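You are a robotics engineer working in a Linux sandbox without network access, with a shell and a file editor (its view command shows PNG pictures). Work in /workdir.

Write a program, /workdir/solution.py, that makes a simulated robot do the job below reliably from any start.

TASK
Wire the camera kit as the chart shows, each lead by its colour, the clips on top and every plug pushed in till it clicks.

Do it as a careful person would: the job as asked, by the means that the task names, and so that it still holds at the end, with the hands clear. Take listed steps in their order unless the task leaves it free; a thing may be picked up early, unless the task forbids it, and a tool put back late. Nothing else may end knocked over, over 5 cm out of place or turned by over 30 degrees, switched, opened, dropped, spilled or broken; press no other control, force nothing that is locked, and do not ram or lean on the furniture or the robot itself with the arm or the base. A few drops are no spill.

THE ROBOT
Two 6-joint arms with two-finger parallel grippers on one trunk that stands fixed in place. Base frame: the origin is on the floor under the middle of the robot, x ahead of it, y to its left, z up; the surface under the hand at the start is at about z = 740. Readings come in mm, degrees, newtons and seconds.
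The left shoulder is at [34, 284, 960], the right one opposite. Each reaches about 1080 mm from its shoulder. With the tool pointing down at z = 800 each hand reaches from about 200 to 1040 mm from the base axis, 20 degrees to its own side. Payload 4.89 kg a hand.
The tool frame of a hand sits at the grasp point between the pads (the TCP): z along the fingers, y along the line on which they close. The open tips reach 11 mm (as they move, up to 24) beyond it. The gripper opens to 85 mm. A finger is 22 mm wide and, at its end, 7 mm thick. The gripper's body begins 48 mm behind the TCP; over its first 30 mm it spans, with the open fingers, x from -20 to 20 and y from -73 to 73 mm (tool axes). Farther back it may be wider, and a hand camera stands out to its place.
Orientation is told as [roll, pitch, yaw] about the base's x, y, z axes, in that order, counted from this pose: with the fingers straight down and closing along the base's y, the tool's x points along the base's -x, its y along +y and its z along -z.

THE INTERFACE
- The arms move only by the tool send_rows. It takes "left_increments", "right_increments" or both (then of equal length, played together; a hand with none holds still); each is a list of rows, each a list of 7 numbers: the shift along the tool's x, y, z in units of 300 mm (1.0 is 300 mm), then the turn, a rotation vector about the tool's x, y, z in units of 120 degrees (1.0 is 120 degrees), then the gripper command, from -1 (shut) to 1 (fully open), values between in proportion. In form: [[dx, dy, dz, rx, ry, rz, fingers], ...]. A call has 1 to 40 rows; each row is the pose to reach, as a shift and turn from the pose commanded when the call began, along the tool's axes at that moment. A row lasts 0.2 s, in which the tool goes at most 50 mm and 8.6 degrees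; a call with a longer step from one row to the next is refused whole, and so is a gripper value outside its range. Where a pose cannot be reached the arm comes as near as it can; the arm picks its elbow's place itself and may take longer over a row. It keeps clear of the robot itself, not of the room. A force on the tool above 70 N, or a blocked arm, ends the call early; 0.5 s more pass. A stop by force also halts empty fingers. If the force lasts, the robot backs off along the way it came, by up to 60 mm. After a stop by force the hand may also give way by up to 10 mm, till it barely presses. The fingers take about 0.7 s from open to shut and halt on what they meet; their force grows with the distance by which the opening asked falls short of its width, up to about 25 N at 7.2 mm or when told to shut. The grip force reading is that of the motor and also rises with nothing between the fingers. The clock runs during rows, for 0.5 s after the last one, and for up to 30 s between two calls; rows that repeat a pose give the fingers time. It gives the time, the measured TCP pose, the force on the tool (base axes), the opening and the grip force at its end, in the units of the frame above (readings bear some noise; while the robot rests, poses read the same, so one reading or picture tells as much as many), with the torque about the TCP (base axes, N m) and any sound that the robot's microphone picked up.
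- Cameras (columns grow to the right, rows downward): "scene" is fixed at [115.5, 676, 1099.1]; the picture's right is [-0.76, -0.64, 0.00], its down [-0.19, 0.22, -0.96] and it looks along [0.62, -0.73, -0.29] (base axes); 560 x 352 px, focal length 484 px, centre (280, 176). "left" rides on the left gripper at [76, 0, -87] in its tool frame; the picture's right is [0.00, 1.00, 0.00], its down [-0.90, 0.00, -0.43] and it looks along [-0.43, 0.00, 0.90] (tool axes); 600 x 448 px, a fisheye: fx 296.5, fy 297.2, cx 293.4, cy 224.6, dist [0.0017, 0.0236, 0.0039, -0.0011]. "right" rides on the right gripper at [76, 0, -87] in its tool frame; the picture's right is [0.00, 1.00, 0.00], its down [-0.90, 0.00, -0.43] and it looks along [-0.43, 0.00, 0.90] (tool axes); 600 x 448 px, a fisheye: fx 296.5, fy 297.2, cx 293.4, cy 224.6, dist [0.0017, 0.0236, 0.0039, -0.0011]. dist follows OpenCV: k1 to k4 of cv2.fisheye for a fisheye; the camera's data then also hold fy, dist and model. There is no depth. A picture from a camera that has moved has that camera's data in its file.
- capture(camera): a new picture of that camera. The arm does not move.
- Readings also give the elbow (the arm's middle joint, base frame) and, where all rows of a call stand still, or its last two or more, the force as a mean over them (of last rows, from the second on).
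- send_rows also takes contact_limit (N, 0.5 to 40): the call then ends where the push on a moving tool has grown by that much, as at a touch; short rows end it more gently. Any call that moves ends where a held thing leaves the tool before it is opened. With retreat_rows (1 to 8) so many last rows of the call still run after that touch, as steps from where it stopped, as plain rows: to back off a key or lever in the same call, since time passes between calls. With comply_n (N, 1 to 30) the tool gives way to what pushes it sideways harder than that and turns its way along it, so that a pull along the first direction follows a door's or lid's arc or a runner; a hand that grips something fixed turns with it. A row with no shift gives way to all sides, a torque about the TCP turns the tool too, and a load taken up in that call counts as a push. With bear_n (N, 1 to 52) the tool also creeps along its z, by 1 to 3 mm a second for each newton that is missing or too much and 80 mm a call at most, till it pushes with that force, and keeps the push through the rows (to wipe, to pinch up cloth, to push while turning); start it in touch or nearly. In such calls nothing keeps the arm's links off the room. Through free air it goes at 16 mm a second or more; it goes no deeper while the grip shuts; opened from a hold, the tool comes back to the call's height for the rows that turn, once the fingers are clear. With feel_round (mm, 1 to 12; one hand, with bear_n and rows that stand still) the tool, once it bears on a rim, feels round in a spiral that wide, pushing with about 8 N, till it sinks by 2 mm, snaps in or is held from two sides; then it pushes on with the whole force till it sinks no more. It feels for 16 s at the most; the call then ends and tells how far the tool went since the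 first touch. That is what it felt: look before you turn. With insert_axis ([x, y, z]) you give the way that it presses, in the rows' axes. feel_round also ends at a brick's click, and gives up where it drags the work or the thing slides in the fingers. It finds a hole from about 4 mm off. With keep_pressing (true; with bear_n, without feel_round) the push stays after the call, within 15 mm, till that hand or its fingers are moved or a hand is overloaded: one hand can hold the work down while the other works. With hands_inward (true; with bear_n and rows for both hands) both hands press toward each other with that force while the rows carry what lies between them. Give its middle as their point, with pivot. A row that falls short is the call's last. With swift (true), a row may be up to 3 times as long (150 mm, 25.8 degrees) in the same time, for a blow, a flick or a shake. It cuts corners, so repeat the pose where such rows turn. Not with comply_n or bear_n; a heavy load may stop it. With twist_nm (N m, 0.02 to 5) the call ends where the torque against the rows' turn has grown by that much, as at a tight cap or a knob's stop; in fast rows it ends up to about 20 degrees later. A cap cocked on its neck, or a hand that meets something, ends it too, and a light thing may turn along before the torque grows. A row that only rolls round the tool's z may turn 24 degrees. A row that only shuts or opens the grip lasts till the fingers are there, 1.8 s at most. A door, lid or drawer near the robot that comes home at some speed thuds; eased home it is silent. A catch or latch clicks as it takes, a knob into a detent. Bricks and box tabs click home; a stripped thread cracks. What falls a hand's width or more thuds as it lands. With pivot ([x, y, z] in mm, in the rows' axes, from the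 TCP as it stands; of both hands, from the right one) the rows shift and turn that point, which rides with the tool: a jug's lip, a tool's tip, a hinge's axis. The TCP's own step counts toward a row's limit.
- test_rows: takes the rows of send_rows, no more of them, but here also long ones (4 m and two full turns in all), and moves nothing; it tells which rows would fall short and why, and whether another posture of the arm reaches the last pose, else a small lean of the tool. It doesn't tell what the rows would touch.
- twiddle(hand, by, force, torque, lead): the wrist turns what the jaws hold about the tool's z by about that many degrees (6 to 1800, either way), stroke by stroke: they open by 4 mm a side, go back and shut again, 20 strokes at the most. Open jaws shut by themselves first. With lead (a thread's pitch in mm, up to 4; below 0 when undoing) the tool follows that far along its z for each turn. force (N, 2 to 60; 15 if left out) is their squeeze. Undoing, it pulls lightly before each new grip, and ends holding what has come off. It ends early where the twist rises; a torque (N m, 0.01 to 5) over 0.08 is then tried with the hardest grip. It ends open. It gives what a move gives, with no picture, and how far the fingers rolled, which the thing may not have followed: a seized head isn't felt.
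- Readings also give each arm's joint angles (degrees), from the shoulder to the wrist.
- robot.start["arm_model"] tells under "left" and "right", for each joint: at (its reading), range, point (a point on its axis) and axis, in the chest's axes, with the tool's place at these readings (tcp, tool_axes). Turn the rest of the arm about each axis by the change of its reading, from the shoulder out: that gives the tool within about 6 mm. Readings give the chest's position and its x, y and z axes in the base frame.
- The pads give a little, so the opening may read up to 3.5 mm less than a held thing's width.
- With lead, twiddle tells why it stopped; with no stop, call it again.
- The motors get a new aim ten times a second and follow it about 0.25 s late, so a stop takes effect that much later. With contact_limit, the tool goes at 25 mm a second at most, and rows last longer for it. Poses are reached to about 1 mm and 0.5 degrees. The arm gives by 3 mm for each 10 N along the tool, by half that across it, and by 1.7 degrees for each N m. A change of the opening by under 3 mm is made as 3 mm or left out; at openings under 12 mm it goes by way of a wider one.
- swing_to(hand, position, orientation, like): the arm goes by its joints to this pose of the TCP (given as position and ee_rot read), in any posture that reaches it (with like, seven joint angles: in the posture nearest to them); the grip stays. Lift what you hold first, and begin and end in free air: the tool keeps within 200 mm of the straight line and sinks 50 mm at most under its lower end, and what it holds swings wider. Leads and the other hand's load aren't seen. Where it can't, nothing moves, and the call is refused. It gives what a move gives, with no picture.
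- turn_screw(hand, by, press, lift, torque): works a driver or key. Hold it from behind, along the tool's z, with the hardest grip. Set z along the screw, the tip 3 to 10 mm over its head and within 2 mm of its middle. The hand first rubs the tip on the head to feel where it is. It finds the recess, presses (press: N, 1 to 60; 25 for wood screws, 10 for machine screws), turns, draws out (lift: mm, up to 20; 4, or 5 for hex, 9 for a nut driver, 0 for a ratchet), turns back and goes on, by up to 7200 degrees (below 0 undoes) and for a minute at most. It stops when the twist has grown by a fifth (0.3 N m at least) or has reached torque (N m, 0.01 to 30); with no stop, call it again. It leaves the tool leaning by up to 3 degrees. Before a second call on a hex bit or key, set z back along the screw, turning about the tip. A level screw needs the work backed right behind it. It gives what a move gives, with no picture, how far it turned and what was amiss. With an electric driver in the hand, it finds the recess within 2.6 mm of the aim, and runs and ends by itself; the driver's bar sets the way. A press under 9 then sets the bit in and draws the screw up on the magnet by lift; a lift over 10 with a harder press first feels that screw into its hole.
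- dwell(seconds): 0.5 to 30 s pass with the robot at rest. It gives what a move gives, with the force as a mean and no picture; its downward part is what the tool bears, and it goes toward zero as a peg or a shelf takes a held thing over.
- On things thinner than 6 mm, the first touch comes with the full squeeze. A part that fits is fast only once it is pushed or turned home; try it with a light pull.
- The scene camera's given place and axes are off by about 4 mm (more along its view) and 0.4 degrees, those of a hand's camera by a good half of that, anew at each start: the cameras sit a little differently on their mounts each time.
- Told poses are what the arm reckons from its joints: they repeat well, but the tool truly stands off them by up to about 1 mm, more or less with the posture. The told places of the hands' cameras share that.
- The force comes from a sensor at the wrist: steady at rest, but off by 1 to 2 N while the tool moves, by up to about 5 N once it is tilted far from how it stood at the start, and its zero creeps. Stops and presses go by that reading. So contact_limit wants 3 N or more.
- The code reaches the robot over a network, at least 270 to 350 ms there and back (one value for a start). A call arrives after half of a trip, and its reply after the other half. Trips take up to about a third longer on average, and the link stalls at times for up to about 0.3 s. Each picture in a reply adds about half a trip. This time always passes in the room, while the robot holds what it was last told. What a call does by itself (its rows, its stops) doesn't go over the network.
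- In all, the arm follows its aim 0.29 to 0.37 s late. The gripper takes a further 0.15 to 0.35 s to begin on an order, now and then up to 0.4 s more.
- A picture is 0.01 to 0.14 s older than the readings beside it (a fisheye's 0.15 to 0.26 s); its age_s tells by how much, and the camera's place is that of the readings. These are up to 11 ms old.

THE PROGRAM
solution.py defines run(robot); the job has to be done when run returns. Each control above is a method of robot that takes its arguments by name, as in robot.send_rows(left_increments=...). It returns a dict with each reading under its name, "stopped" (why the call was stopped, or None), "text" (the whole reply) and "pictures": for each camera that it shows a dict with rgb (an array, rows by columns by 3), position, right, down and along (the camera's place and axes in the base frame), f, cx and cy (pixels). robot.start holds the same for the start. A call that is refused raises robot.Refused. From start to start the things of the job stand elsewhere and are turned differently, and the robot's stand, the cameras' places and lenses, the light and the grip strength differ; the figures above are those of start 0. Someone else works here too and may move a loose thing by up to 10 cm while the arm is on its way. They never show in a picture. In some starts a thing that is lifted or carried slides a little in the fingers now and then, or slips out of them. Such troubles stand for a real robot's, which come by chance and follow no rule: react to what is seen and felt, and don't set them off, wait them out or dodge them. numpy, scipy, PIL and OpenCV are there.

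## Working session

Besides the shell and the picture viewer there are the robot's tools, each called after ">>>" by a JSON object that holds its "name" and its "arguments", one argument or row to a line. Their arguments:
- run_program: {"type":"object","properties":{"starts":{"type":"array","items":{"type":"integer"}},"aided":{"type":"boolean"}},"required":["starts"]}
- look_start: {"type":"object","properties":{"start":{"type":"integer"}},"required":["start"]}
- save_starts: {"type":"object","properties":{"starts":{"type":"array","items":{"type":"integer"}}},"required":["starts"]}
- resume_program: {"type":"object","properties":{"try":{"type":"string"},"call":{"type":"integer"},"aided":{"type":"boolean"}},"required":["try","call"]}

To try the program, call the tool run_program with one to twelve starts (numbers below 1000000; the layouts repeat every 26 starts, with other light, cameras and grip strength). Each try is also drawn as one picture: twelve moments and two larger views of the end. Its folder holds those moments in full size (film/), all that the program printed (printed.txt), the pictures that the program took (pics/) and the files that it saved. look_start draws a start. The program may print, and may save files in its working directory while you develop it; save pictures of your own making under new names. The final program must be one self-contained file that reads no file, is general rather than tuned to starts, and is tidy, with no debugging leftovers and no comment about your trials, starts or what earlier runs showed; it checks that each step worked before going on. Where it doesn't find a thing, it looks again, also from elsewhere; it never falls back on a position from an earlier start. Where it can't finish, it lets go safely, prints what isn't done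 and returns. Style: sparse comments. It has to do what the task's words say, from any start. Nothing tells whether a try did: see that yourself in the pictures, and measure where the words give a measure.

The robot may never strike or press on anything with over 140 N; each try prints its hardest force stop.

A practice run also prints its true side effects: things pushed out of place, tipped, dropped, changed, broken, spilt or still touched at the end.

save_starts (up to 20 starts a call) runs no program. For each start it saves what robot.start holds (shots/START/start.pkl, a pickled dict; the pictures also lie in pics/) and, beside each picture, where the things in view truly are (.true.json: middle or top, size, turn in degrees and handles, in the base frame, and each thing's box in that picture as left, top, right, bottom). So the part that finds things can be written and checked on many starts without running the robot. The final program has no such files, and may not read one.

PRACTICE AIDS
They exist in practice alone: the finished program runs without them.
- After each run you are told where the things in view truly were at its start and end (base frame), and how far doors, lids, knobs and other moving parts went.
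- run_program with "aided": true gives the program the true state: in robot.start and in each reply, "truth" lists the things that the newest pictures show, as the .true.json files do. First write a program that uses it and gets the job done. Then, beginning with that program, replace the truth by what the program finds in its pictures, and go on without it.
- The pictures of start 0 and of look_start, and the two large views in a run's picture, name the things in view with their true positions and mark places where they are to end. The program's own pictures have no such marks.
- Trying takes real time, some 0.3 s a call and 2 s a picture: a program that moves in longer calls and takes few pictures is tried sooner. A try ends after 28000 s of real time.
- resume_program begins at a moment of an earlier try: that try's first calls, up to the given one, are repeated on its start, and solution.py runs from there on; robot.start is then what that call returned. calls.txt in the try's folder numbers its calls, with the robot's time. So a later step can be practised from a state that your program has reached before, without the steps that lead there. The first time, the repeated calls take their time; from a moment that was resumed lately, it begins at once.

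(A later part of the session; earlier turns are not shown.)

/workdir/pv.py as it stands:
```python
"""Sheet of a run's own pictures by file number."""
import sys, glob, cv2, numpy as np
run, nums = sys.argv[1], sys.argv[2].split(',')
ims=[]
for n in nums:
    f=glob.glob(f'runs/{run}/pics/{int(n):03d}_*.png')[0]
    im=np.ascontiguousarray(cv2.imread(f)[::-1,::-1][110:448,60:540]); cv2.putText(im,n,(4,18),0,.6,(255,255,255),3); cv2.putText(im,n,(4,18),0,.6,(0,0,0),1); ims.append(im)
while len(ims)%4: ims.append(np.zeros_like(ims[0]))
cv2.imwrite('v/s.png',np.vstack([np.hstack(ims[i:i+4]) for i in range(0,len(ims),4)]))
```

View /workdir/v/s.png

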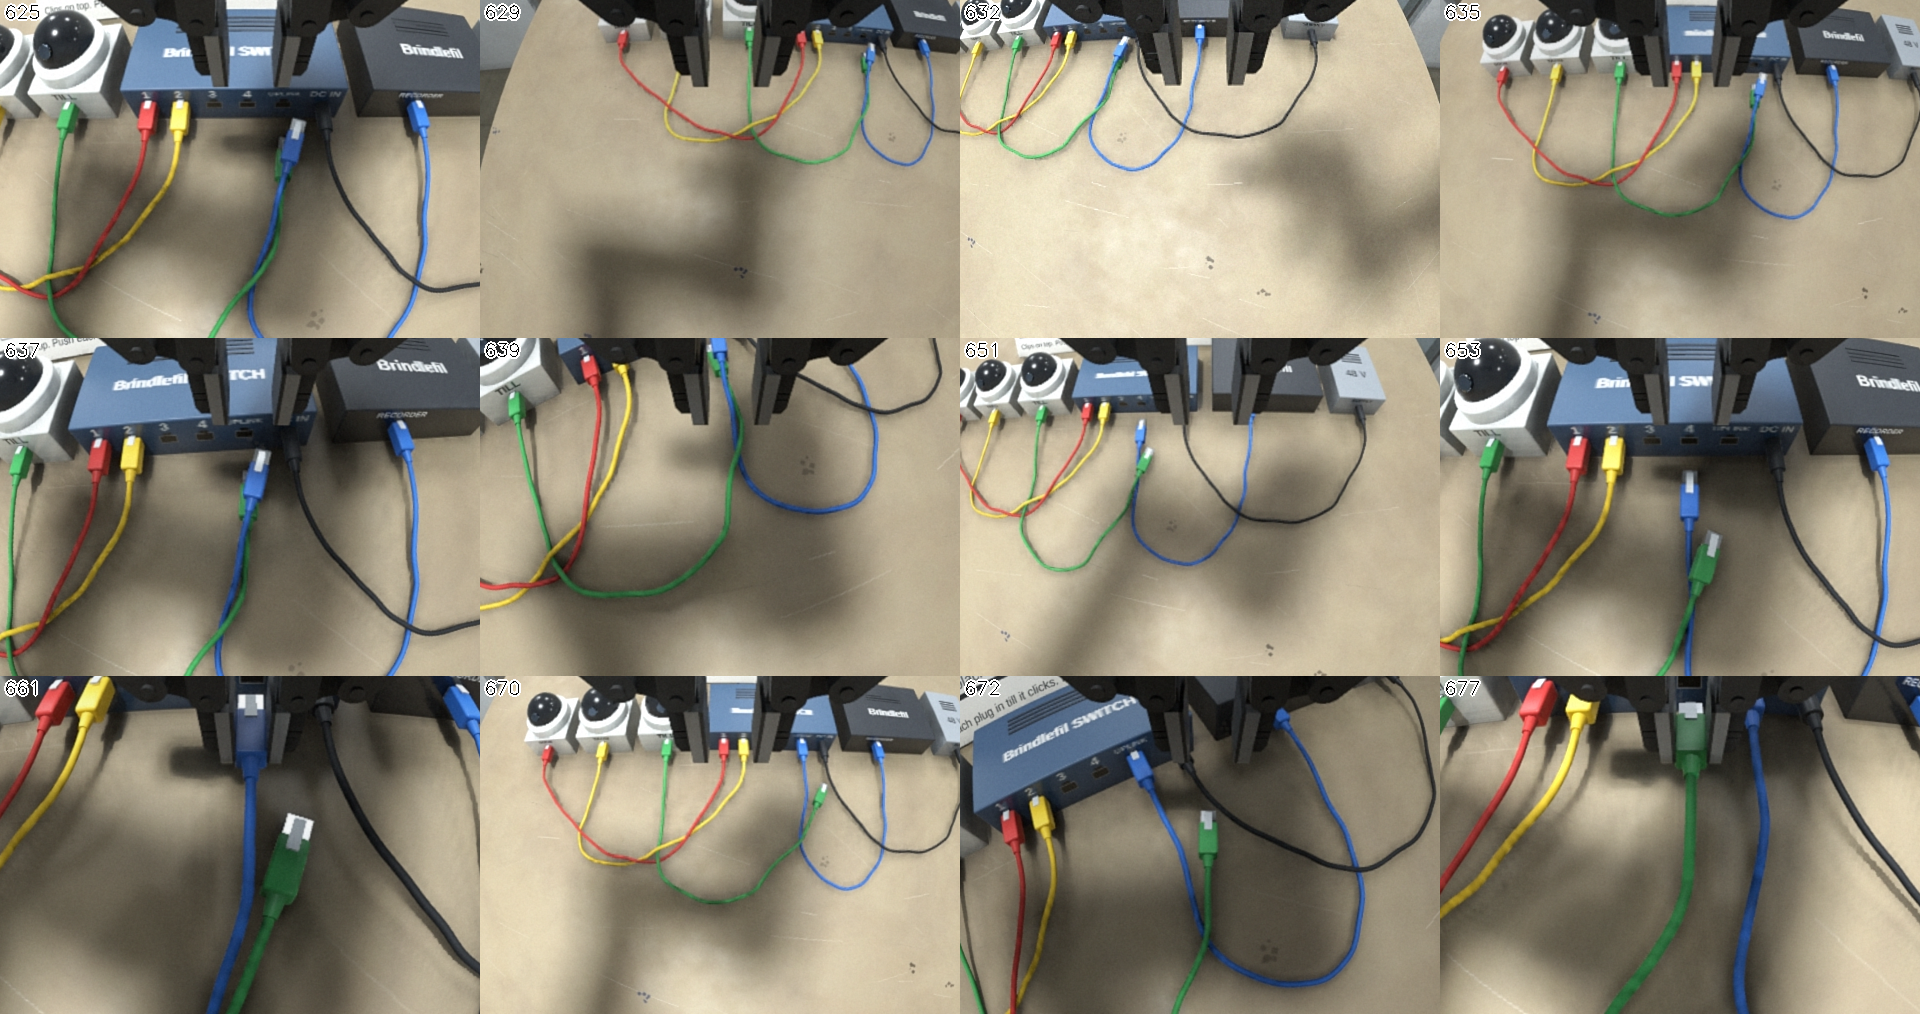

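>>> {"name": "run_program", "arguments": {
  "starts": [243,244,245,246,248,252,253,255,256,379,288,260]
}}

```text
start 243: the program ran to its end; ended at 988 s after 409 calls; force stops 0; side effects: none; picture: runs/052_start243/film.png
truly, at the start (base frame, mm): red lead middle [684.0, 348.0, 743.0]; red plug middle [827.0, 349.0, 746.0], turned -116.0 degrees; red plug middle [772.0, 234.0, 746.0], turned -116.0 degrees; yellow lead middle [708.0, 288.0, 748.0]; yellow plug middle [789.0, 405.0, 747.0], turned -62.0 degrees; yellow plug middle [848.0, 292.0, 746.0], turned -62.0 degrees; green lead middle [692.0, -52.0, 744.0]; green plug middle [783.0, 60.0, 746.0], turned -65.0 degrees; green plug middle [834.0, -58.0, 746.0], turned -67.0 degrees; blue lead middle [604.0, -27.0, 744.0]; blue plug middle [684.0, 91.0, 746.0], turned -62.0 degrees; blue plug middle [748.0, -21.0, 746.0], turned -61.0 degrees; black lead middle [682.0, -189.0, 744.0]; black plug middle [822.0, -169.0, 746.0], turned -108.0 degrees; black plug middle [782.0, -291.0, 746.0], turned -109.0 degrees
truly, at the end (base frame, mm): red lead middle [759.0, 341.0, 753.0]; red plug middle [869.0, 490.0, 766.0], turned -90.0 degrees; red plug middle [869.0, 195.0, 766.0], turned -90.0 degrees; yellow lead middle [749.0, 279.0, 751.0]; yellow plug middle [869.0, 385.0, 766.0], turned -90.0 degrees; yellow plug middle [868.0, 166.0, 766.0], turned -90.0 degrees; green lead middle [779.0, 131.0, 757.0]; green plug middle [868.0, 280.0, 766.0], turned -90.0 degrees; green plug middle [869.0, 108.0, 766.0], turned -90.0 degrees; blue lead middle [760.0, 60.0, 751.0]; blue plug middle [868.0, 77.0, 766.0], turned -90.0 degrees; blue plug middle [869.0, -55.0, 766.0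], turned -90.0 degrees; black lead middle [792.0, -87.0, 754.0]; black plug middle [853.0, -112.0, 747.0], turned -156.0 degrees; black plug middle [867.0, -241.0, 766.0], turned -92.0 degrees
not done: no plug in DC IN

start 244: the program ran to its end; ended at 567 s after 265 calls; force stops 0; side effects: none; picture: runs/052_start244/film.png
truly, at the start (base frame, mm): red lead middle [557.0, 25.0, 744.0]; red plug middle [669.0, 109.0, 746.0], turned -80.0 degrees; red plug middle [698.0, -12.0, 747.0], turned -81.0 degrees; yellow lead middle [557.0, 234.0, 743.0]; yellow plug middle [690.0, 286.0, 746.0], turned -95.0 degrees; yellow plug middle [679.0, 158.0, 746.0], turned -95.0 degrees; green lead middle [661.0, 12.0, 743.0]; green plug middle [775.0, 100.0, 746.0], turned -79.0 degrees; green plug middle [799.0, -26.0, 746.0], turned -78.0 degrees; blue lead middle [651.0, -132.0, 743.0]; blue plug middle [782.0, -73.0, 746.0], turned -92.0 degrees; blue plug middle [777.0, -201.0, 746.0], turned -92.0 degrees; black lead middle [524.0, -384.0, 743.0]; black plug middle [646.0, -312.0, 746.0], turned -86.0 degrees; black plug middle [654.0, -440.0, 746.0], turned -86.0 degrees
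truly, at the end (base frame, mm): red lead middle [718.0, 169.0, 754.0]; red plug middle [818.0, 340.0, 766.0], turned -90.0 degrees; red plug middle [818.0, 45.0, 765.0], turned -90.0 degrees; yellow lead middle [697.0, 135.0, 752.0]; yellow plug middle [818.0, 235.0, 766.0], turned -90.0 degrees; yellow plug middle [818.0, 16.0, 765.0], turned -90.0 degrees; green lead middle [693.0, 47.0, 750.0]; green plug middle [819.0, 130.0, 766.0], turned -90.0 degrees; green plug middle [819.0, -42.0, 766.0], turned -90.0 degrees; blue lead middle [692.0, -135.0, 750.0]; blue plug middle [818.0, -73.0, 766.0], turned -90.0 degrees; blue plug middle [818.0, -205.0, 766.0], turned -90.0 degrees; black lead middle [707.0, -250.0, 752.0]; black plug middle [817.0, -108.0, 766.0], turned -91.0 degrees

start 245: the program ran to its end; ended at 608 s after 261 calls; force stops 0; side effects: none; picture: runs/052_start245/film.png
truly, at the start (base frame, mm): red lead middle [682.0, 71.0, 744.0]; red plug middle [773.0, 115.0, 746.0], turned -70.0 degrees; red plug middle [816.0, -5.0, 746.0], turned -70.0 degrees; yellow lead middle [562.0, 208.0, 743.0]; yellow plug middle [694.0, 262.0, 746.0], turned -94.0 degrees; yellow plug middle [685.0, 135.0, 746.0], turned -94.0 degrees; green lead middle [673.0, -168.0, 744.0]; green plug middle [770.0, -66.0, 746.0], turned -69.0 degrees; green plug middle [818.0, -184.0, 746.0], turned -70.0 degrees; blue lead middle [556.0, -123.0, 743.0]; blue plug middle [682.0, -56.0, 746.0], turned -88.0 degrees; blue plug middle [685.0, -183.0, 746.0], turned -88.0 degrees; black lead middle [609.0, -363.0, 743.0]; black plug middle [694.0, -258.0, 746.0], turned -69.0 degrees; black plug middle [750.0, -355.0, 746.0], turned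 -61.0 degrees
truly, at the end (base frame, mm): red lead middle [774.0, 218.0, 749.0]; red plug middle [869.0, 340.0, 766.0], turned -90.0 degrees; red plug middle [869.0, 45.0, 766.0], turned -90.0 degrees; yellow lead middle [747.0, 127.0, 750.0]; yellow plug middle [869.0, 235.0, 766.0], turned -90.0 degrees; yellow plug middle [868.0, 16.0, 766.0], turned -90.0 degrees; green lead middle [743.0, 47.0, 752.0]; green plug middle [869.0, 130.0, 766.0], turned -90.0 degrees; green plug middle [869.0, -42.0, 766.0], turned -90.0 degrees; blue lead middle [741.0, -143.0, 751.0]; blue plug middle [868.0, -73.0, 766.0], turned -90.0 degrees; blue plug middle [868.0, -205.0, 766.0], turned -90.0 degrees; black lead middle [757.0, -250.0, 750.0]; black plug middle [867.0, -108.0, 766.0], turned -90.0 degrees; black plug middle [867.0, -392.0, 766.0], turned -90.0 degrees

start 246: the program ran to its end; ended at 616 s after 293 calls; force stops 0; side effects: none; picture: runs/052_start246/film.png
truly, at the start (base frame, mm): red lead middle [727.0, 163.0, 748.0]; red plug middle [841.0, 247.0, 746.0], turned -82.0 degrees; red plug middle [859.0, 120.0, 747.0], turned -82.0 degrees; yellow lead middle [647.0, 305.0, 743.0]; yellow plug middle [788.0, 326.0, 746.0], turned -108.0 degrees; yellow plug middle [748.0, 204.0, 746.0], turned -108.0 degrees; green lead middle [667.0, 33.0, 743.0]; green plug middle [790.0, 106.0, 746.0], turned -86.0 degrees; green plug middle [800.0, -22.0, 746.0], turned -86.0 degrees; blue lead middle [698.0, -117.0, 743.0]; blue plug middle [833.0, -69.0, 746.0], turned -97.0 degrees; blue plug middle [817.0, -196.0, 746.0], turned -97.0 degrees; black lead middle [693.0, -282.0, 743.0]; black plug middle [832.0, -252.0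, 746.0], turned -104.0 degrees; black plug middle [800.0, -376.0, 746.0], turned -104.0 degrees
truly, at the end (base frame, mm): red lead middle [769.0, 220.0, 760.0]; red plug middle [869.0, 390.0, 766.0], turned -90.0 degrees; red plug middle [868.0, 95.0, 766.0], turned -90.0 degrees; yellow lead middle [748.0, 187.0, 753.0]; yellow plug middle [869.0, 285.0, 766.0], turned -90.0 degrees; yellow plug middle [868.0, 66.0, 766.0], turned -90.0 degrees; green lead middle [757.0, 55.0, 754.0]; green plug middle [869.0, 180.0, 766.0], turned -90.0 degrees; green plug middle [869.0, 8.0, 766.0], turned -90.0 degrees; blue lead middle [741.0, -85.0, 751.0]; blue plug middle [869.0, -23.0, 766.0], turned -90.0 degrees; blue plug middle [869.0, -155.0, 766.0], turned -90.0 degrees; black lead middle [757.0, -200.0, 751.0]; black plug middle [867.0, -58.0, 766.0], turned -90.0 degrees

start 248: the program ran to its end; ended at 604 s after 262 calls; force stops 0; side effects: none; picture: runs/052_start248/film.png
truly, at the start (base frame, mm): red lead middle [638.0, 27.0, 743.0]; red plug middle [755.0, 111.0, 746.0], turned -81.0 degrees; red plug middle [775.0, -16.0, 746.0], turned -81.0 degrees; yellow lead middle [651.0, 247.0, 743.0]; yellow plug middle [741.0, 358.0, 746.0], turned -66.0 degrees; yellow plug middle [794.0, 241.0, 746.0], turned -66.0 degrees; green lead middle [636.0, -196.0, 745.0]; green plug middle [733.0, -91.0, 747.0], turned -69.0 degrees; green plug middle [781.0, -213.0, 746.0], turned -73.0 degrees; blue lead middle [652.0, -199.0, 744.0]; blue plug middle [781.0, -144.0, 746.0], turned -93.0 degrees; blue plug middle [776.0, -274.0, 746.0], turned -90.0 degrees; black lead middle [530.0, -393.0, 743.0]; black plug middle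 [652.0, -323.0, 746.0], turned -87.0 degrees; black plug middle [659.0, -451.0, 746.0], turned -87.0 degrees
truly, at the end (base frame, mm): red lead middle [711.0, 184.0, 750.0]; red plug middle [818.0, 340.0, 766.0], turned -90.0 degrees; red plug middle [818.0, 45.0, 766.0], turned -90.0 degrees; yellow lead middle [702.0, 147.0, 751.0]; yellow plug middle [819.0, 235.0, 766.0], turned -90.0 degrees; yellow plug middle [818.0, 16.0, 766.0], turned -90.0 degrees; green lead middle [708.0, 1.0, 754.0]; green plug middle [819.0, 130.0, 766.0], turned -90.0 degrees; green plug middle [819.0, -42.0, 766.0], turned -90.0 degrees; blue lead middle [711.0, -88.0, 750.0]; blue plug middle [818.0, -73.0, 766.0], turned -90.0 degrees; blue plug middle [819.0, -205.0, 766.0], turned -90.0 degrees; black lead middle [707.0, -250.0, 751.0]; black plug middle [817.0, -108.0, 766.0], turned -90.0 degrees; black plug middle [817.0, -392.0, 766.0], turned -90.0 degrees

start 252: the program ran to its end; ended at 597 s after 282 calls; force stops 0; side effects: none; picture: runs/052_start252/film.png
truly, at the start (base frame, mm): red lead middle [586.0, 72.0, 743.0]; red plug middle [693.0, 167.0, 746.0], turned -75.0 degrees; red plug middle [726.0, 44.0, 746.0], turned -75.0 degrees; yellow lead middle [565.0, 157.0, 744.0]; yellow plug middle [698.0, 211.0, 746.0], turned -94.0 degrees; yellow plug middle [688.0, 84.0, 746.0], turned -94.0 degrees; green lead middle [592.0, -135.0, 744.0]; green plug middle [678.0, -17.0, 746.0], turned -61.0 degrees; green plug middle [732.0, -132.0, 746.0], turned -63.0 degrees; blue lead middle [566.0, -210.0, 743.0]; blue plug middle [644.0, -90.0, 746.0], turned -56.0 degrees; blue plug middle [709.0, -200.0, 746.0], turned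 -59.0 degrees; black lead middle [514.0, -362.0, 743.0]; black plug middle [623.0, -271.0, 746.0], turned -76.0 degrees; black plug middle [651.0, -396.0, 746.0], turned -77.0 degrees
truly, at the end (base frame, mm): red lead middle [710.0, 135.0, 753.0]; red plug middle [819.0, 290.0, 766.0], turned -90.0 degrees; red plug middle [819.0, -5.0, 766.0], turned -90.0 degrees; yellow lead middle [704.0, 98.0, 752.0]; yellow plug middle [819.0, 185.0, 766.0], turned -90.0 degrees; yellow plug middle [818.0, -34.0, 766.0], turned -90.0 degrees; green lead middle [693.0, -2.0, 752.0]; green plug middle [819.0, 80.0, 766.0], turned -90.0 degrees; green plug middle [819.0, -92.0, 766.0], turned -90.0 degrees; blue lead middle [692.0, -184.0, 750.0]; blue plug middle [818.0, -123.0, 766.0], turned -90.0 degrees; blue plug middle [819.0, -255.0, 766.0], turned -90.0 degrees; black lead middle [707.0, -300.0, 752.0]; black plug middle [817.0, -158.0, 766.0], turned -90.0 degrees; black plug middle [817.0, -442.0, 766.0], turned -90.0 degrees

start 253: the program ran to its end; ended at 594 s after 262 calls; force stops 0; side effects: none; picture: runs/052_start253/film.png
truly, at the start (base frame, mm): red lead middle [659.0, 253.0, 743.0]; red plug middle [794.0, 303.0, 746.0], turned -96.0 degrees; red plug middle [780.0, 175.0, 746.0], turned -96.0 degrees; yellow lead middle [631.0, 390.0, 743.0]; yellow plug middle [732.0, 492.0, 746.0], turned -71.0 degrees; yellow plug middle [773.0, 371.0, 746.0], turned -71.0 degrees; green lead middle [618.0, 54.0, 743.0]; green plug middle [743.0, 117.0, 746.0], turned -88.0 degrees; green plug middle [750.0, -11.0, 746.0], turned -91.0 degrees; blue lead middle [612.0, 29.0, 744.0]; blue plug middle [754.0, 28.0, 746.0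], turned -114.0 degrees; blue plug middle [698.0, -87.0, 746.0], turned -117.0 degrees; black lead middle [552.0, -239.0, 743.0]; black plug middle [650.0, -137.0, 746.0], turned -70.0 degrees; black plug middle [693.0, -257.0, 746.0], turned -70.0 degrees
truly, at the end (base frame, mm): red lead middle [710.0, 291.0, 752.0]; red plug middle [819.0, 440.0, 766.0], turned -90.0 degrees; red plug middle [818.0, 145.0, 766.0], turned -90.0 degrees; yellow lead middle [697.0, 229.0, 751.0]; yellow plug middle [819.0, 335.0, 766.0], turned -90.0 degrees; yellow plug middle [818.0, 116.0, 766.0], turned -89.0 degrees; green lead middle [694.0, 133.0, 751.0]; green plug middle [818.0, 230.0, 766.0], turned -90.0 degrees; green plug middle [819.0, 58.0, 766.0], turned -90.0 degrees; blue lead middle [696.0, -16.0, 751.0]; blue plug middle [819.0, 27.0, 766.0], turned -90.0 degrees; blue plug middle [819.0, -105.0, 766.0], turned -90.0 degrees; black lead middle [707.0, -150.0, 751.0]; black plug middle [817.0, -8.0, 766.0], turned -90.0 degrees; black plug middle [817.0, -292.0, 765.0], turned -90.0 degrees

start 255: the program ran to its end; ended at 603 s after 269 calls; force stops 0; side effects: none; picture: runs/052_start255/film.png
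truly, at the start (base frame, mm): red lead middle [715.0, 165.0, 744.0]; red plug middle [842.0, 238.0, 746.0], turned -87.0 degrees; red plug middle [842.0, 112.0, 747.0], turned -83.0 degrees; yellow lead middle [590.0, 135.0, 743.0]; yellow plug middle [689.0, 245.0, 746.0], turned -64.0 degrees; yellow plug middle [727.0, 129.0, 747.0], turned -67.0 degrees; green lead middle [705.0, 29.0, 744.0]; green plug middle [843.0, 43.0, 746.0], turned -114.0 degrees; green plug middle [804.0, -81.0, 746.0], turned -112.0 degrees; blue lead middle [609.0, -240.0, 743.0]; blue plug middle [733.0, -168.0, 746.0], turned -86.0 degrees; blue plug middle [742.0, -296.0, 746.0], turned -86.0 degrees; black lead middle [688.0, -460.0, 743.0]; black plug middle [825.0, -424.0, 746.0], turned -102.0 degrees; black plug middle [798.0, -549.0, 746.0], turned -102.0 degrees
truly, at the end (base frame, mm): red lead middle [760.0, 142.0, 751.0]; red plug middle [869.0, 290.0, 766.0], turned -90.0 degrees; red plug middle [869.0, -5.0, 766.0], turned -90.0 degrees; yellow lead middle [747.0, 73.0, 753.0]; yellow plug middle [869.0, 185.0, 766.0], turned -90.0 degrees; yellow plug middle [868.0, -34.0, 766.0], turned -90.0 degrees; green lead middle [744.0, 5.0, 751.0]; green plug middle [869.0, 80.0, 766.0], turned -90.0 degrees; green plug middle [869.0, -92.0, 766.0], turned -90.0 degrees; blue lead middle [742.0, -185.0, 750.0]; blue plug middle [868.0, -123.0, 766.0], turned -90.0 degrees; blue plug middle [869.0, -255.0, 766.0], turned -90.0 degrees; black lead middle [757.0, -298.0, 752.0]; black plug middle [867.0, -158.0, 766.0], turned -90.0 degrees; black plug middle [867.0, -442.0, 766.0], turned -90.0 degrees

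start 256: the program ran to its end; ended at 702 s after 305 calls; force stops 0; side effects: none; picture: runs/052_start256/film.png
truly, at the start (base frame, mm): red lead middle [495.0, 240.0, 743.0]; red plug middle [635.0, 285.0, 746.0], turned -96.0 degrees; red plug middle [606.0, 151.0, 746.0], turned -103.0 degrees; yellow lead middle [577.0, 301.0, 744.0]; yellow plug middle [679.0, 405.0, 746.0], turned -73.0 degrees; yellow plug middle [716.0, 282.0, 746.0], turned -68.0 degrees; green lead middle [570.0, 81.0, 743.0]; green plug middle [713.0, 81.0, 746.0], turned -116.0 degrees; green plug middle [657.0, -34.0, 746.0], turned -116.0 degrees; blue lead middle [465.0, 104.0, 744.0]; blue plug middle [602.0, 92.0, 747.0], turned -123.0 degrees; blue plug middle [547.0, -17.0, 746.0], turned -121.0 degrees; black lead middle [502.0, -205.0, 743.0]; black plug middle [586.0, -91.0, 746.0], turned -63.0 degrees; black plug middle [644.0, -205.0, 746.0], turned -63.0 degrees
truly, at the end (base frame, mm): red lead middle [661.0, 332.0, 751.0]; red plug middle [769.0, 490.0, 766.0], turned -90.0 degrees; red plug middle [769.0, 195.0, 766.0], turned -90.0 degrees; yellow lead middle [652.0, 298.0, 750.0]; yellow plug middle [768.0, 385.0, 766.0], turned -90.0 degrees; yellow plug middle [768.0, 166.0, 765.0], turned -90.0 degrees; green lead middle [646.0, 174.0, 752.0]; green plug middle [769.0, 280.0, 766.0], turned -90.0 degrees; green plug middle [769.0, 108.0, 766.0], turned -90.0 degrees; blue lead middle [643.0, 25.0, 751.0]; blue plug middle [769.0, 77.0, 766.0], turned -90.0 degrees; blue plug middle [769.0, -55.0, 766.0], turned -90.0 degrees; black lead middle [657.0, -100.0, 751.0]; black plug middle [767.0, 42.0, 766.0], turned -90.0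 degrees; black plug middle [767.0, -242.0, 766.0], turned -90.0 degrees

start 379: the program ran to its end; ended at 659 s after 311 calls; force stops 0; side effects: none; picture: runs/052_start379/film.png
truly, at the start (base frame, mm): red lead middle [534.0, 100.0, 744.0]; red plug middle [624.0, 220.0, 747.0], turned -57.0 degrees; red plug middle [668.0, 105.0, 747.0], turned -60.0 degrees; yellow lead middle [577.0, 261.0, 743.0]; yellow plug middle [662.0, 367.0, 746.0], turned -70.0 degrees; yellow plug middle [728.0, 254.0, 746.0], turned -66.0 degrees; green lead middle [598.0, 110.0, 745.0]; green plug middle [742.0, 132.0, 746.0], turned -102.0 degrees; green plug middle [701.0, 18.0, 747.0], turned -106.0 degrees; blue lead middle [654.0, 66.0, 743.0]; blue plug middle [798.0, 61.0, 746.0], turned -119.0 degrees; blue plug middle [734.0, -51.0, 746.0], turned -114.0 degrees; black lead middle [708.0, -314.0, 743.0]; black plug middle [825.0, -234.0, 746.0], turned -83.0 degrees; black plug middle [841.0, -361.0, 746.0], turned -83.0 degrees
truly, at the end (base frame, mm): red lead middle [711.0, 282.0, 754.0]; red plug middle [819.0, 440.0, 766.0], turned -90.0 degrees; red plug middle [819.0, 145.0, 766.0], turned -90.0 degrees; yellow lead middle [708.0, 257.0, 751.0]; yellow plug middle [819.0, 335.0, 766.0], turned -90.0 degrees; yellow plug middle [818.0, 116.0, 766.0], turned -90.0 degrees; green lead middle [706.0, 179.0, 752.0]; green plug middle [818.0, 230.0, 766.0], turned -90.0 degrees; green plug middle [819.0, 58.0, 766.0], turned -90.0 degrees; blue lead middle [692.0, -43.0, 750.0]; blue plug middle [819.0, 27.0, 766.0], turned -90.0 degrees; blue plug middle [819.0, -105.0, 766.0], turned -90.0 degrees; black lead middle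 [707.0, -148.0, 751.0]; black plug middle [817.0, -8.0, 766.0], turned -90.0 degrees; black plug middle [817.0, -292.0, 766.0], turned -90.0 degrees

start 288: the program ran to its end; ended at 734 s after 336 calls; force stops 0; side effects: none; picture: runs/052_start288/film.png
truly, at the start (base frame, mm): red lead middle [528.0, 233.0, 744.0]; red plug middle [671.0, 234.0, 746.0], turned -116.0 degrees; red plug middle [615.0, 119.0, 747.0], turned -116.0 degrees; yellow lead middle [582.0, 363.0, 743.0]; yellow plug middle [714.0, 419.0, 746.0], turned -94.0 degrees; yellow plug middle [705.0, 291.0, 746.0], turned -94.0 degrees; green lead middle [595.0, 157.0, 743.0]; green plug middle [737.0, 176.0, 746.0], turned -109.0 degrees; green plug middle [696.0, 55.0, 746.0], turned -109.0 degrees; blue lead middle [479.0, -130.0, 743.0]; blue plug middle [547.0, -4.0, 746.0], turned -55.0 degrees; blue plug middle [620.0, -109.0, 746.0], turned -56.0 degrees; black lead middle [462.0, -235.0, 744.0]; black plug middle [591.0, -177.0, 747.0], turned -90.0 degrees; black plug middle [586.0, -306.0, 746.0], turned -96.0 degrees
truly, at the end (base frame, mm): red lead middle [659.0, 242.0, 751.0]; red plug middle [768.0, 390.0, 766.0], turned -90.0 degrees; red plug middle [768.0, 95.0, 766.0], turned -90.0 degrees; yellow lead middle [647.0, 174.0, 752.0]; yellow plug middle [769.0, 285.0, 766.0], turned -90.0 degrees; yellow plug middle [768.0, 66.0, 766.0], turned -90.0 degrees; green lead middle [644.0, 101.0, 750.0]; green plug middle [768.0, 180.0, 766.0], turned -90.0 degrees; green plug middle [769.0, 8.0, 766.0], turned -90.0 degrees; blue lead middle [642.0, -85.0, 750.0]; blue plug middle [769.0, -23.0, 766.0], turned -90.0 degrees; blue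 plug middle [769.0, -155.0, 766.0], turned -90.0 degrees; black lead middle [657.0, -200.0, 751.0]; black plug middle [767.0, -58.0, 765.0], turned -90.0 degrees; black plug middle [767.0, -342.0, 766.0], turned -90.0 degrees

start 260: the program ran to its end; ended at 686 s after 318 calls; force stops 0; side effects: none; picture: runs/052_start260/film.png
truly, at the start (base frame, mm): red lead middle [562.0, 169.0, 743.0]; red plug middle [701.0, 219.0, 747.0], turned -95.0 degrees; red plug middle [674.0, 71.0, 746.0], turned -104.0 degrees; yellow lead middle [586.0, 266.0, 744.0]; yellow plug middle [670.0, 380.0, 746.0], turned -63.0 degrees; yellow plug middle [731.0, 268.0, 746.0], turned -63.0 degrees; green lead middle [664.0, -15.0, 743.0]; green plug middle [775.0, 74.0, 746.0], turned -78.0 degrees; green plug middle [803.0, -51.0, 746.0], turned -78.0 degrees; blue lead middle [523.0, -109.0, 743.0]; blue plug middle [641.0, -40.0, 747.0], turned -89.0 degrees; blue plug middle [660.0, -162.0, 746.0], turned -86.0 degrees; black lead middle [651.0, -342.0, 743.0]; black plug middle [791.0, -365.0, 746.0], turned -126.0 degrees; black plug middle [716.0, -468.0, 746.0], turned -126.0 degrees
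truly, at the end (base frame, mm): red lead middle [710.0, 192.0, 751.0]; red plug middle [819.0, 340.0, 766.0], turned -90.0 degrees; red plug middle [819.0, 45.0, 766.0], turned -90.0 degrees; yellow lead middle [697.0, 123.0, 753.0]; yellow plug middle [819.0, 235.0, 766.0], turned -90.0 degrees; yellow plug middle [818.0, 16.0, 766.0], turned -90.0 degrees; green lead middle [693.0, 47.0, 751.0]; green plug middle [819.0, 130.0, 766.0], turned -90.0 degrees; green plug middle [819.0, -42.0, 766.0], turned -90.0 degrees; blue lead middle [692.0, -135.0, 750.0]; blue plug middle [819.0, -73.0, 766.0], turned -90.0 degrees; blue plug middle [819.0, -205.0, 766.0], turned -90.0 degrees; black lead middle [707.0, -249.0, 752.0]; black plug middle [817.0, -108.0, 766.0], turned -90.0 degrees; black plug middle [817.0, -392.0, 766.0], turned -90.0 degrees
```

```bash
cd /workdir && cmp solution.py runs/052_start243/solution.py && cp solution.py old/final_v15.py; for d in runs/052_*; do echo -n "$d "; wc -c < $d/printed.txt; done; python - <<'E'
import glob
L=[l.split() for l in open('runs/052_start243/calls.txt')]
caps=[(int(l[0]),l[1]) for l in L if l[3]=='capture']
pics=sorted(p.split('/')[-1][:-4] for p in glob.glob('runs/052_start243/pics/*.png') if not p.split('/')[-1].startswith('000'))
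print(len(caps),len(pics),len(L))
print(' '.join(f"{p}@{c}" for p,(c,t) in zip(pics,caps)))
E
```

```text
runs/052_start243 27
runs/052_start244 0
runs/052_start245 0
runs/052_start246 0
runs/052_start248 0
runs/052_start252 0
runs/052_start253 0
runs/052_start255 0
runs/052_start256 0
runs/052_start260 0
runs/052_start288 0
runs/052_start379 0
141 141 409
002_left@2 003_right@3 006_left@5 007_right@6 011_left@9 014_left@11 022_left@17 033_left@26 036_left@28 039_left@30 047_left@36 059_left@45 061_left@47 069_left@53 080_left@62 082_left@64 090_left@70 100_left@79 103_left@81 110_left@87 120_left@96 122_left@98 130_left@104 140_left@113 142_left@115 150_left@121 159_left@130 163_right@133 170_right@139 172_right@141 182_right@150 184_right@152 186_right@154 193_right@160 201_right@167 203_right@169 205_right@171 212_right@177 230_right@194 232_right@196 235_right@198 241_right@204 250_right@212 252_right@214 254_right@216 256_right@218 258_right@220 261_right@222 263_right@224 265_right@226 267_right@228 269_right@230 271_right@232 274_right@234 276_right@236 278_right@238 280_right@240 282_right@242 284_right@244 287_right@246 289_right@248 291_right@250 293_right@252 295_right@254 297_right@256 299_right@258 302_right@260 304_right@262 306_right@264 308_right@266 310_right@268 312_right@270 314_right@272 317_right@274 319_right@276 321_right@278 323_right@280 325_right@282 327_right@284 329_right@286 331_right@288 334_right@290 336_right@292 338_right@294 340_right@296 342_right@298 344_right@300 346_right@302 349_right@304 351_right@306 353_right@308 355_right@310 357_right@312 359_right@314 361_right@316 363_right@318 366_right@320 368_right@322 370_right@324 372_right@326 374_right@328 376_right@330 378_right@332 380_right@334 382_right@336 385_right@338 387_right@340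 389_right@342 391_right@344 393_right@346 395_right@348 397_right@350 399_right@352 402_right@354 404_right@356 406_right@358 408_right@360 410_right@362 412_right@364 414_right@366 416_right@368 418_right@370 420_right@372 423_right@374 425_right@376 427_right@378 429_right@380 431_right@382 433_right@384 435_right@386 437_right@388 439_right@390 441_right@392 444_right@394 446_right@396 448_right@398 450_right@400 452_right@402 454_right@404 456_right@406 458_right@408
```

View /workdir/runs/052_start243/film.png

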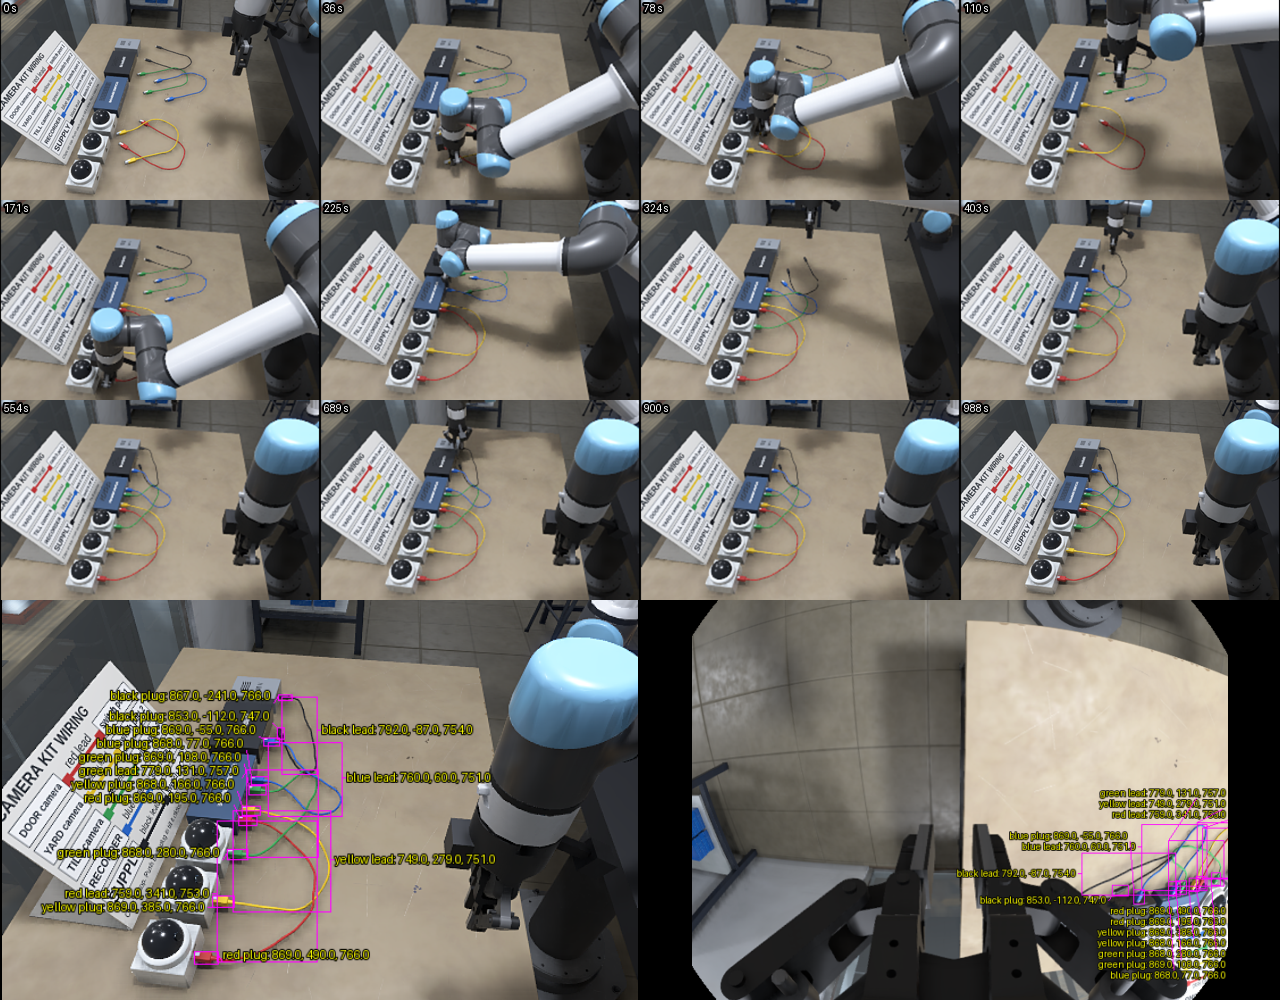

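```bash
cd /workdir && cmp solution.py old/final_v15.py && echo same && wc -l solution.py && python -c "import ast;ast.parse(open('solution.py').read());print('ok')" && grep -nE "open\(|imwrite|pickle|truth|\.save\(" solution.py | head
```

```text
same
1524 solution.py
ok
```

```bash
cd /workdir && timeout 60 python pv.py 052_start243 230,250,252,254,256,258; d=$(ls -d */052_start243 052_start243 2>/dev/null | head -1); echo $d; tail -5 $d/printed.txt; ls $d/pics | tail -20
```

```text
runs/052_start243
not done: no plug in DC IN
439_right.json
439_right.png
441_right.json
441_right.png
444_right.json
444_right.png
446_right.json
446_right.png
448_right.json
448_right.png
450_right.json
450_right.png
452_right.json
452_right.png
454_right.json
454_right.png
456_right.json
456_right.png
458_right.json
458_right.png
```

View /workdir/v/s.png

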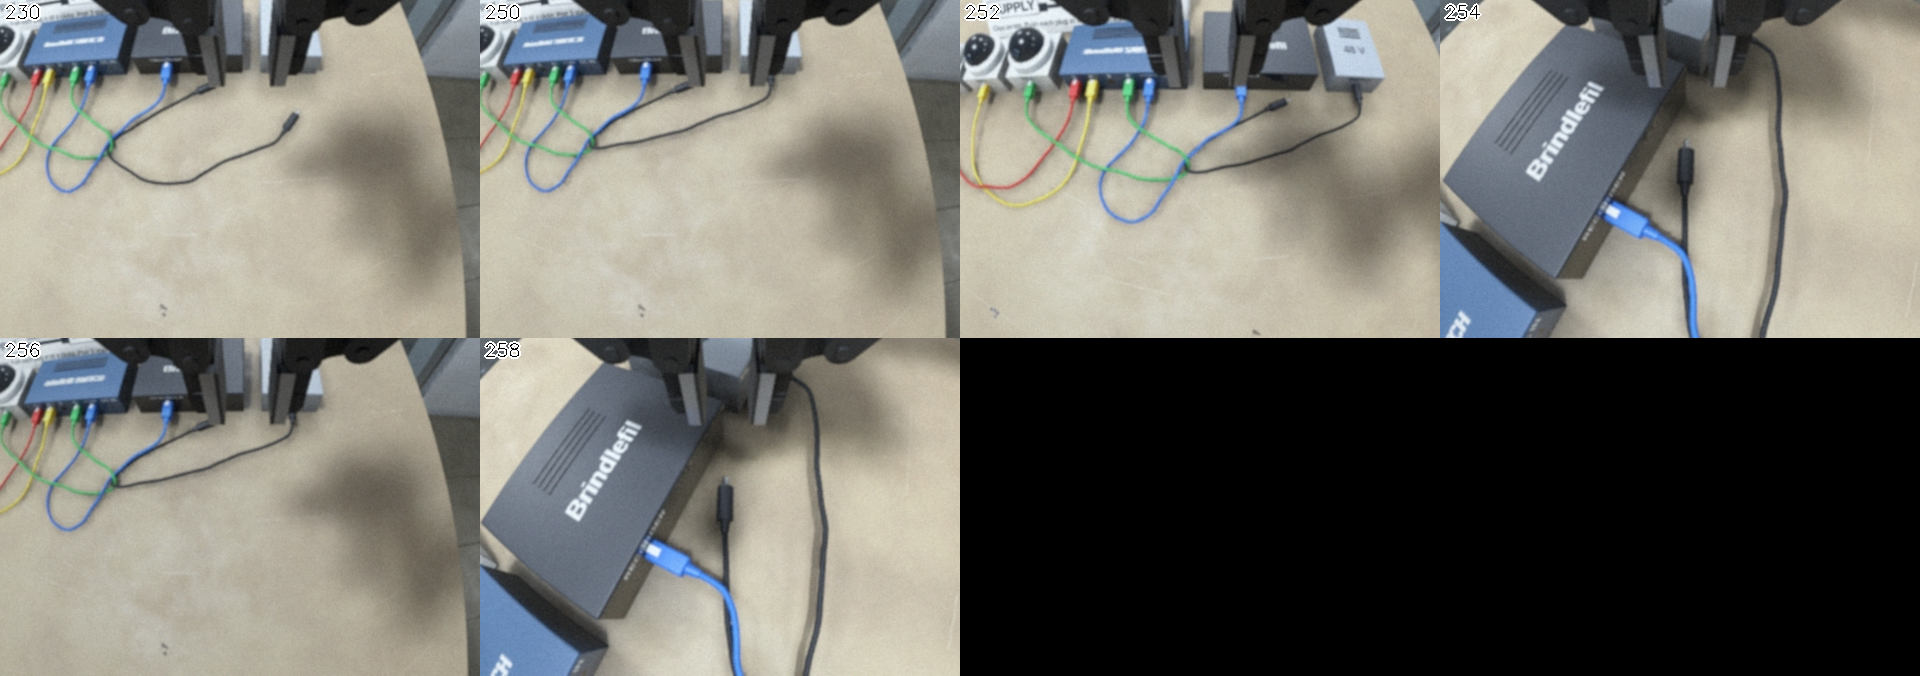

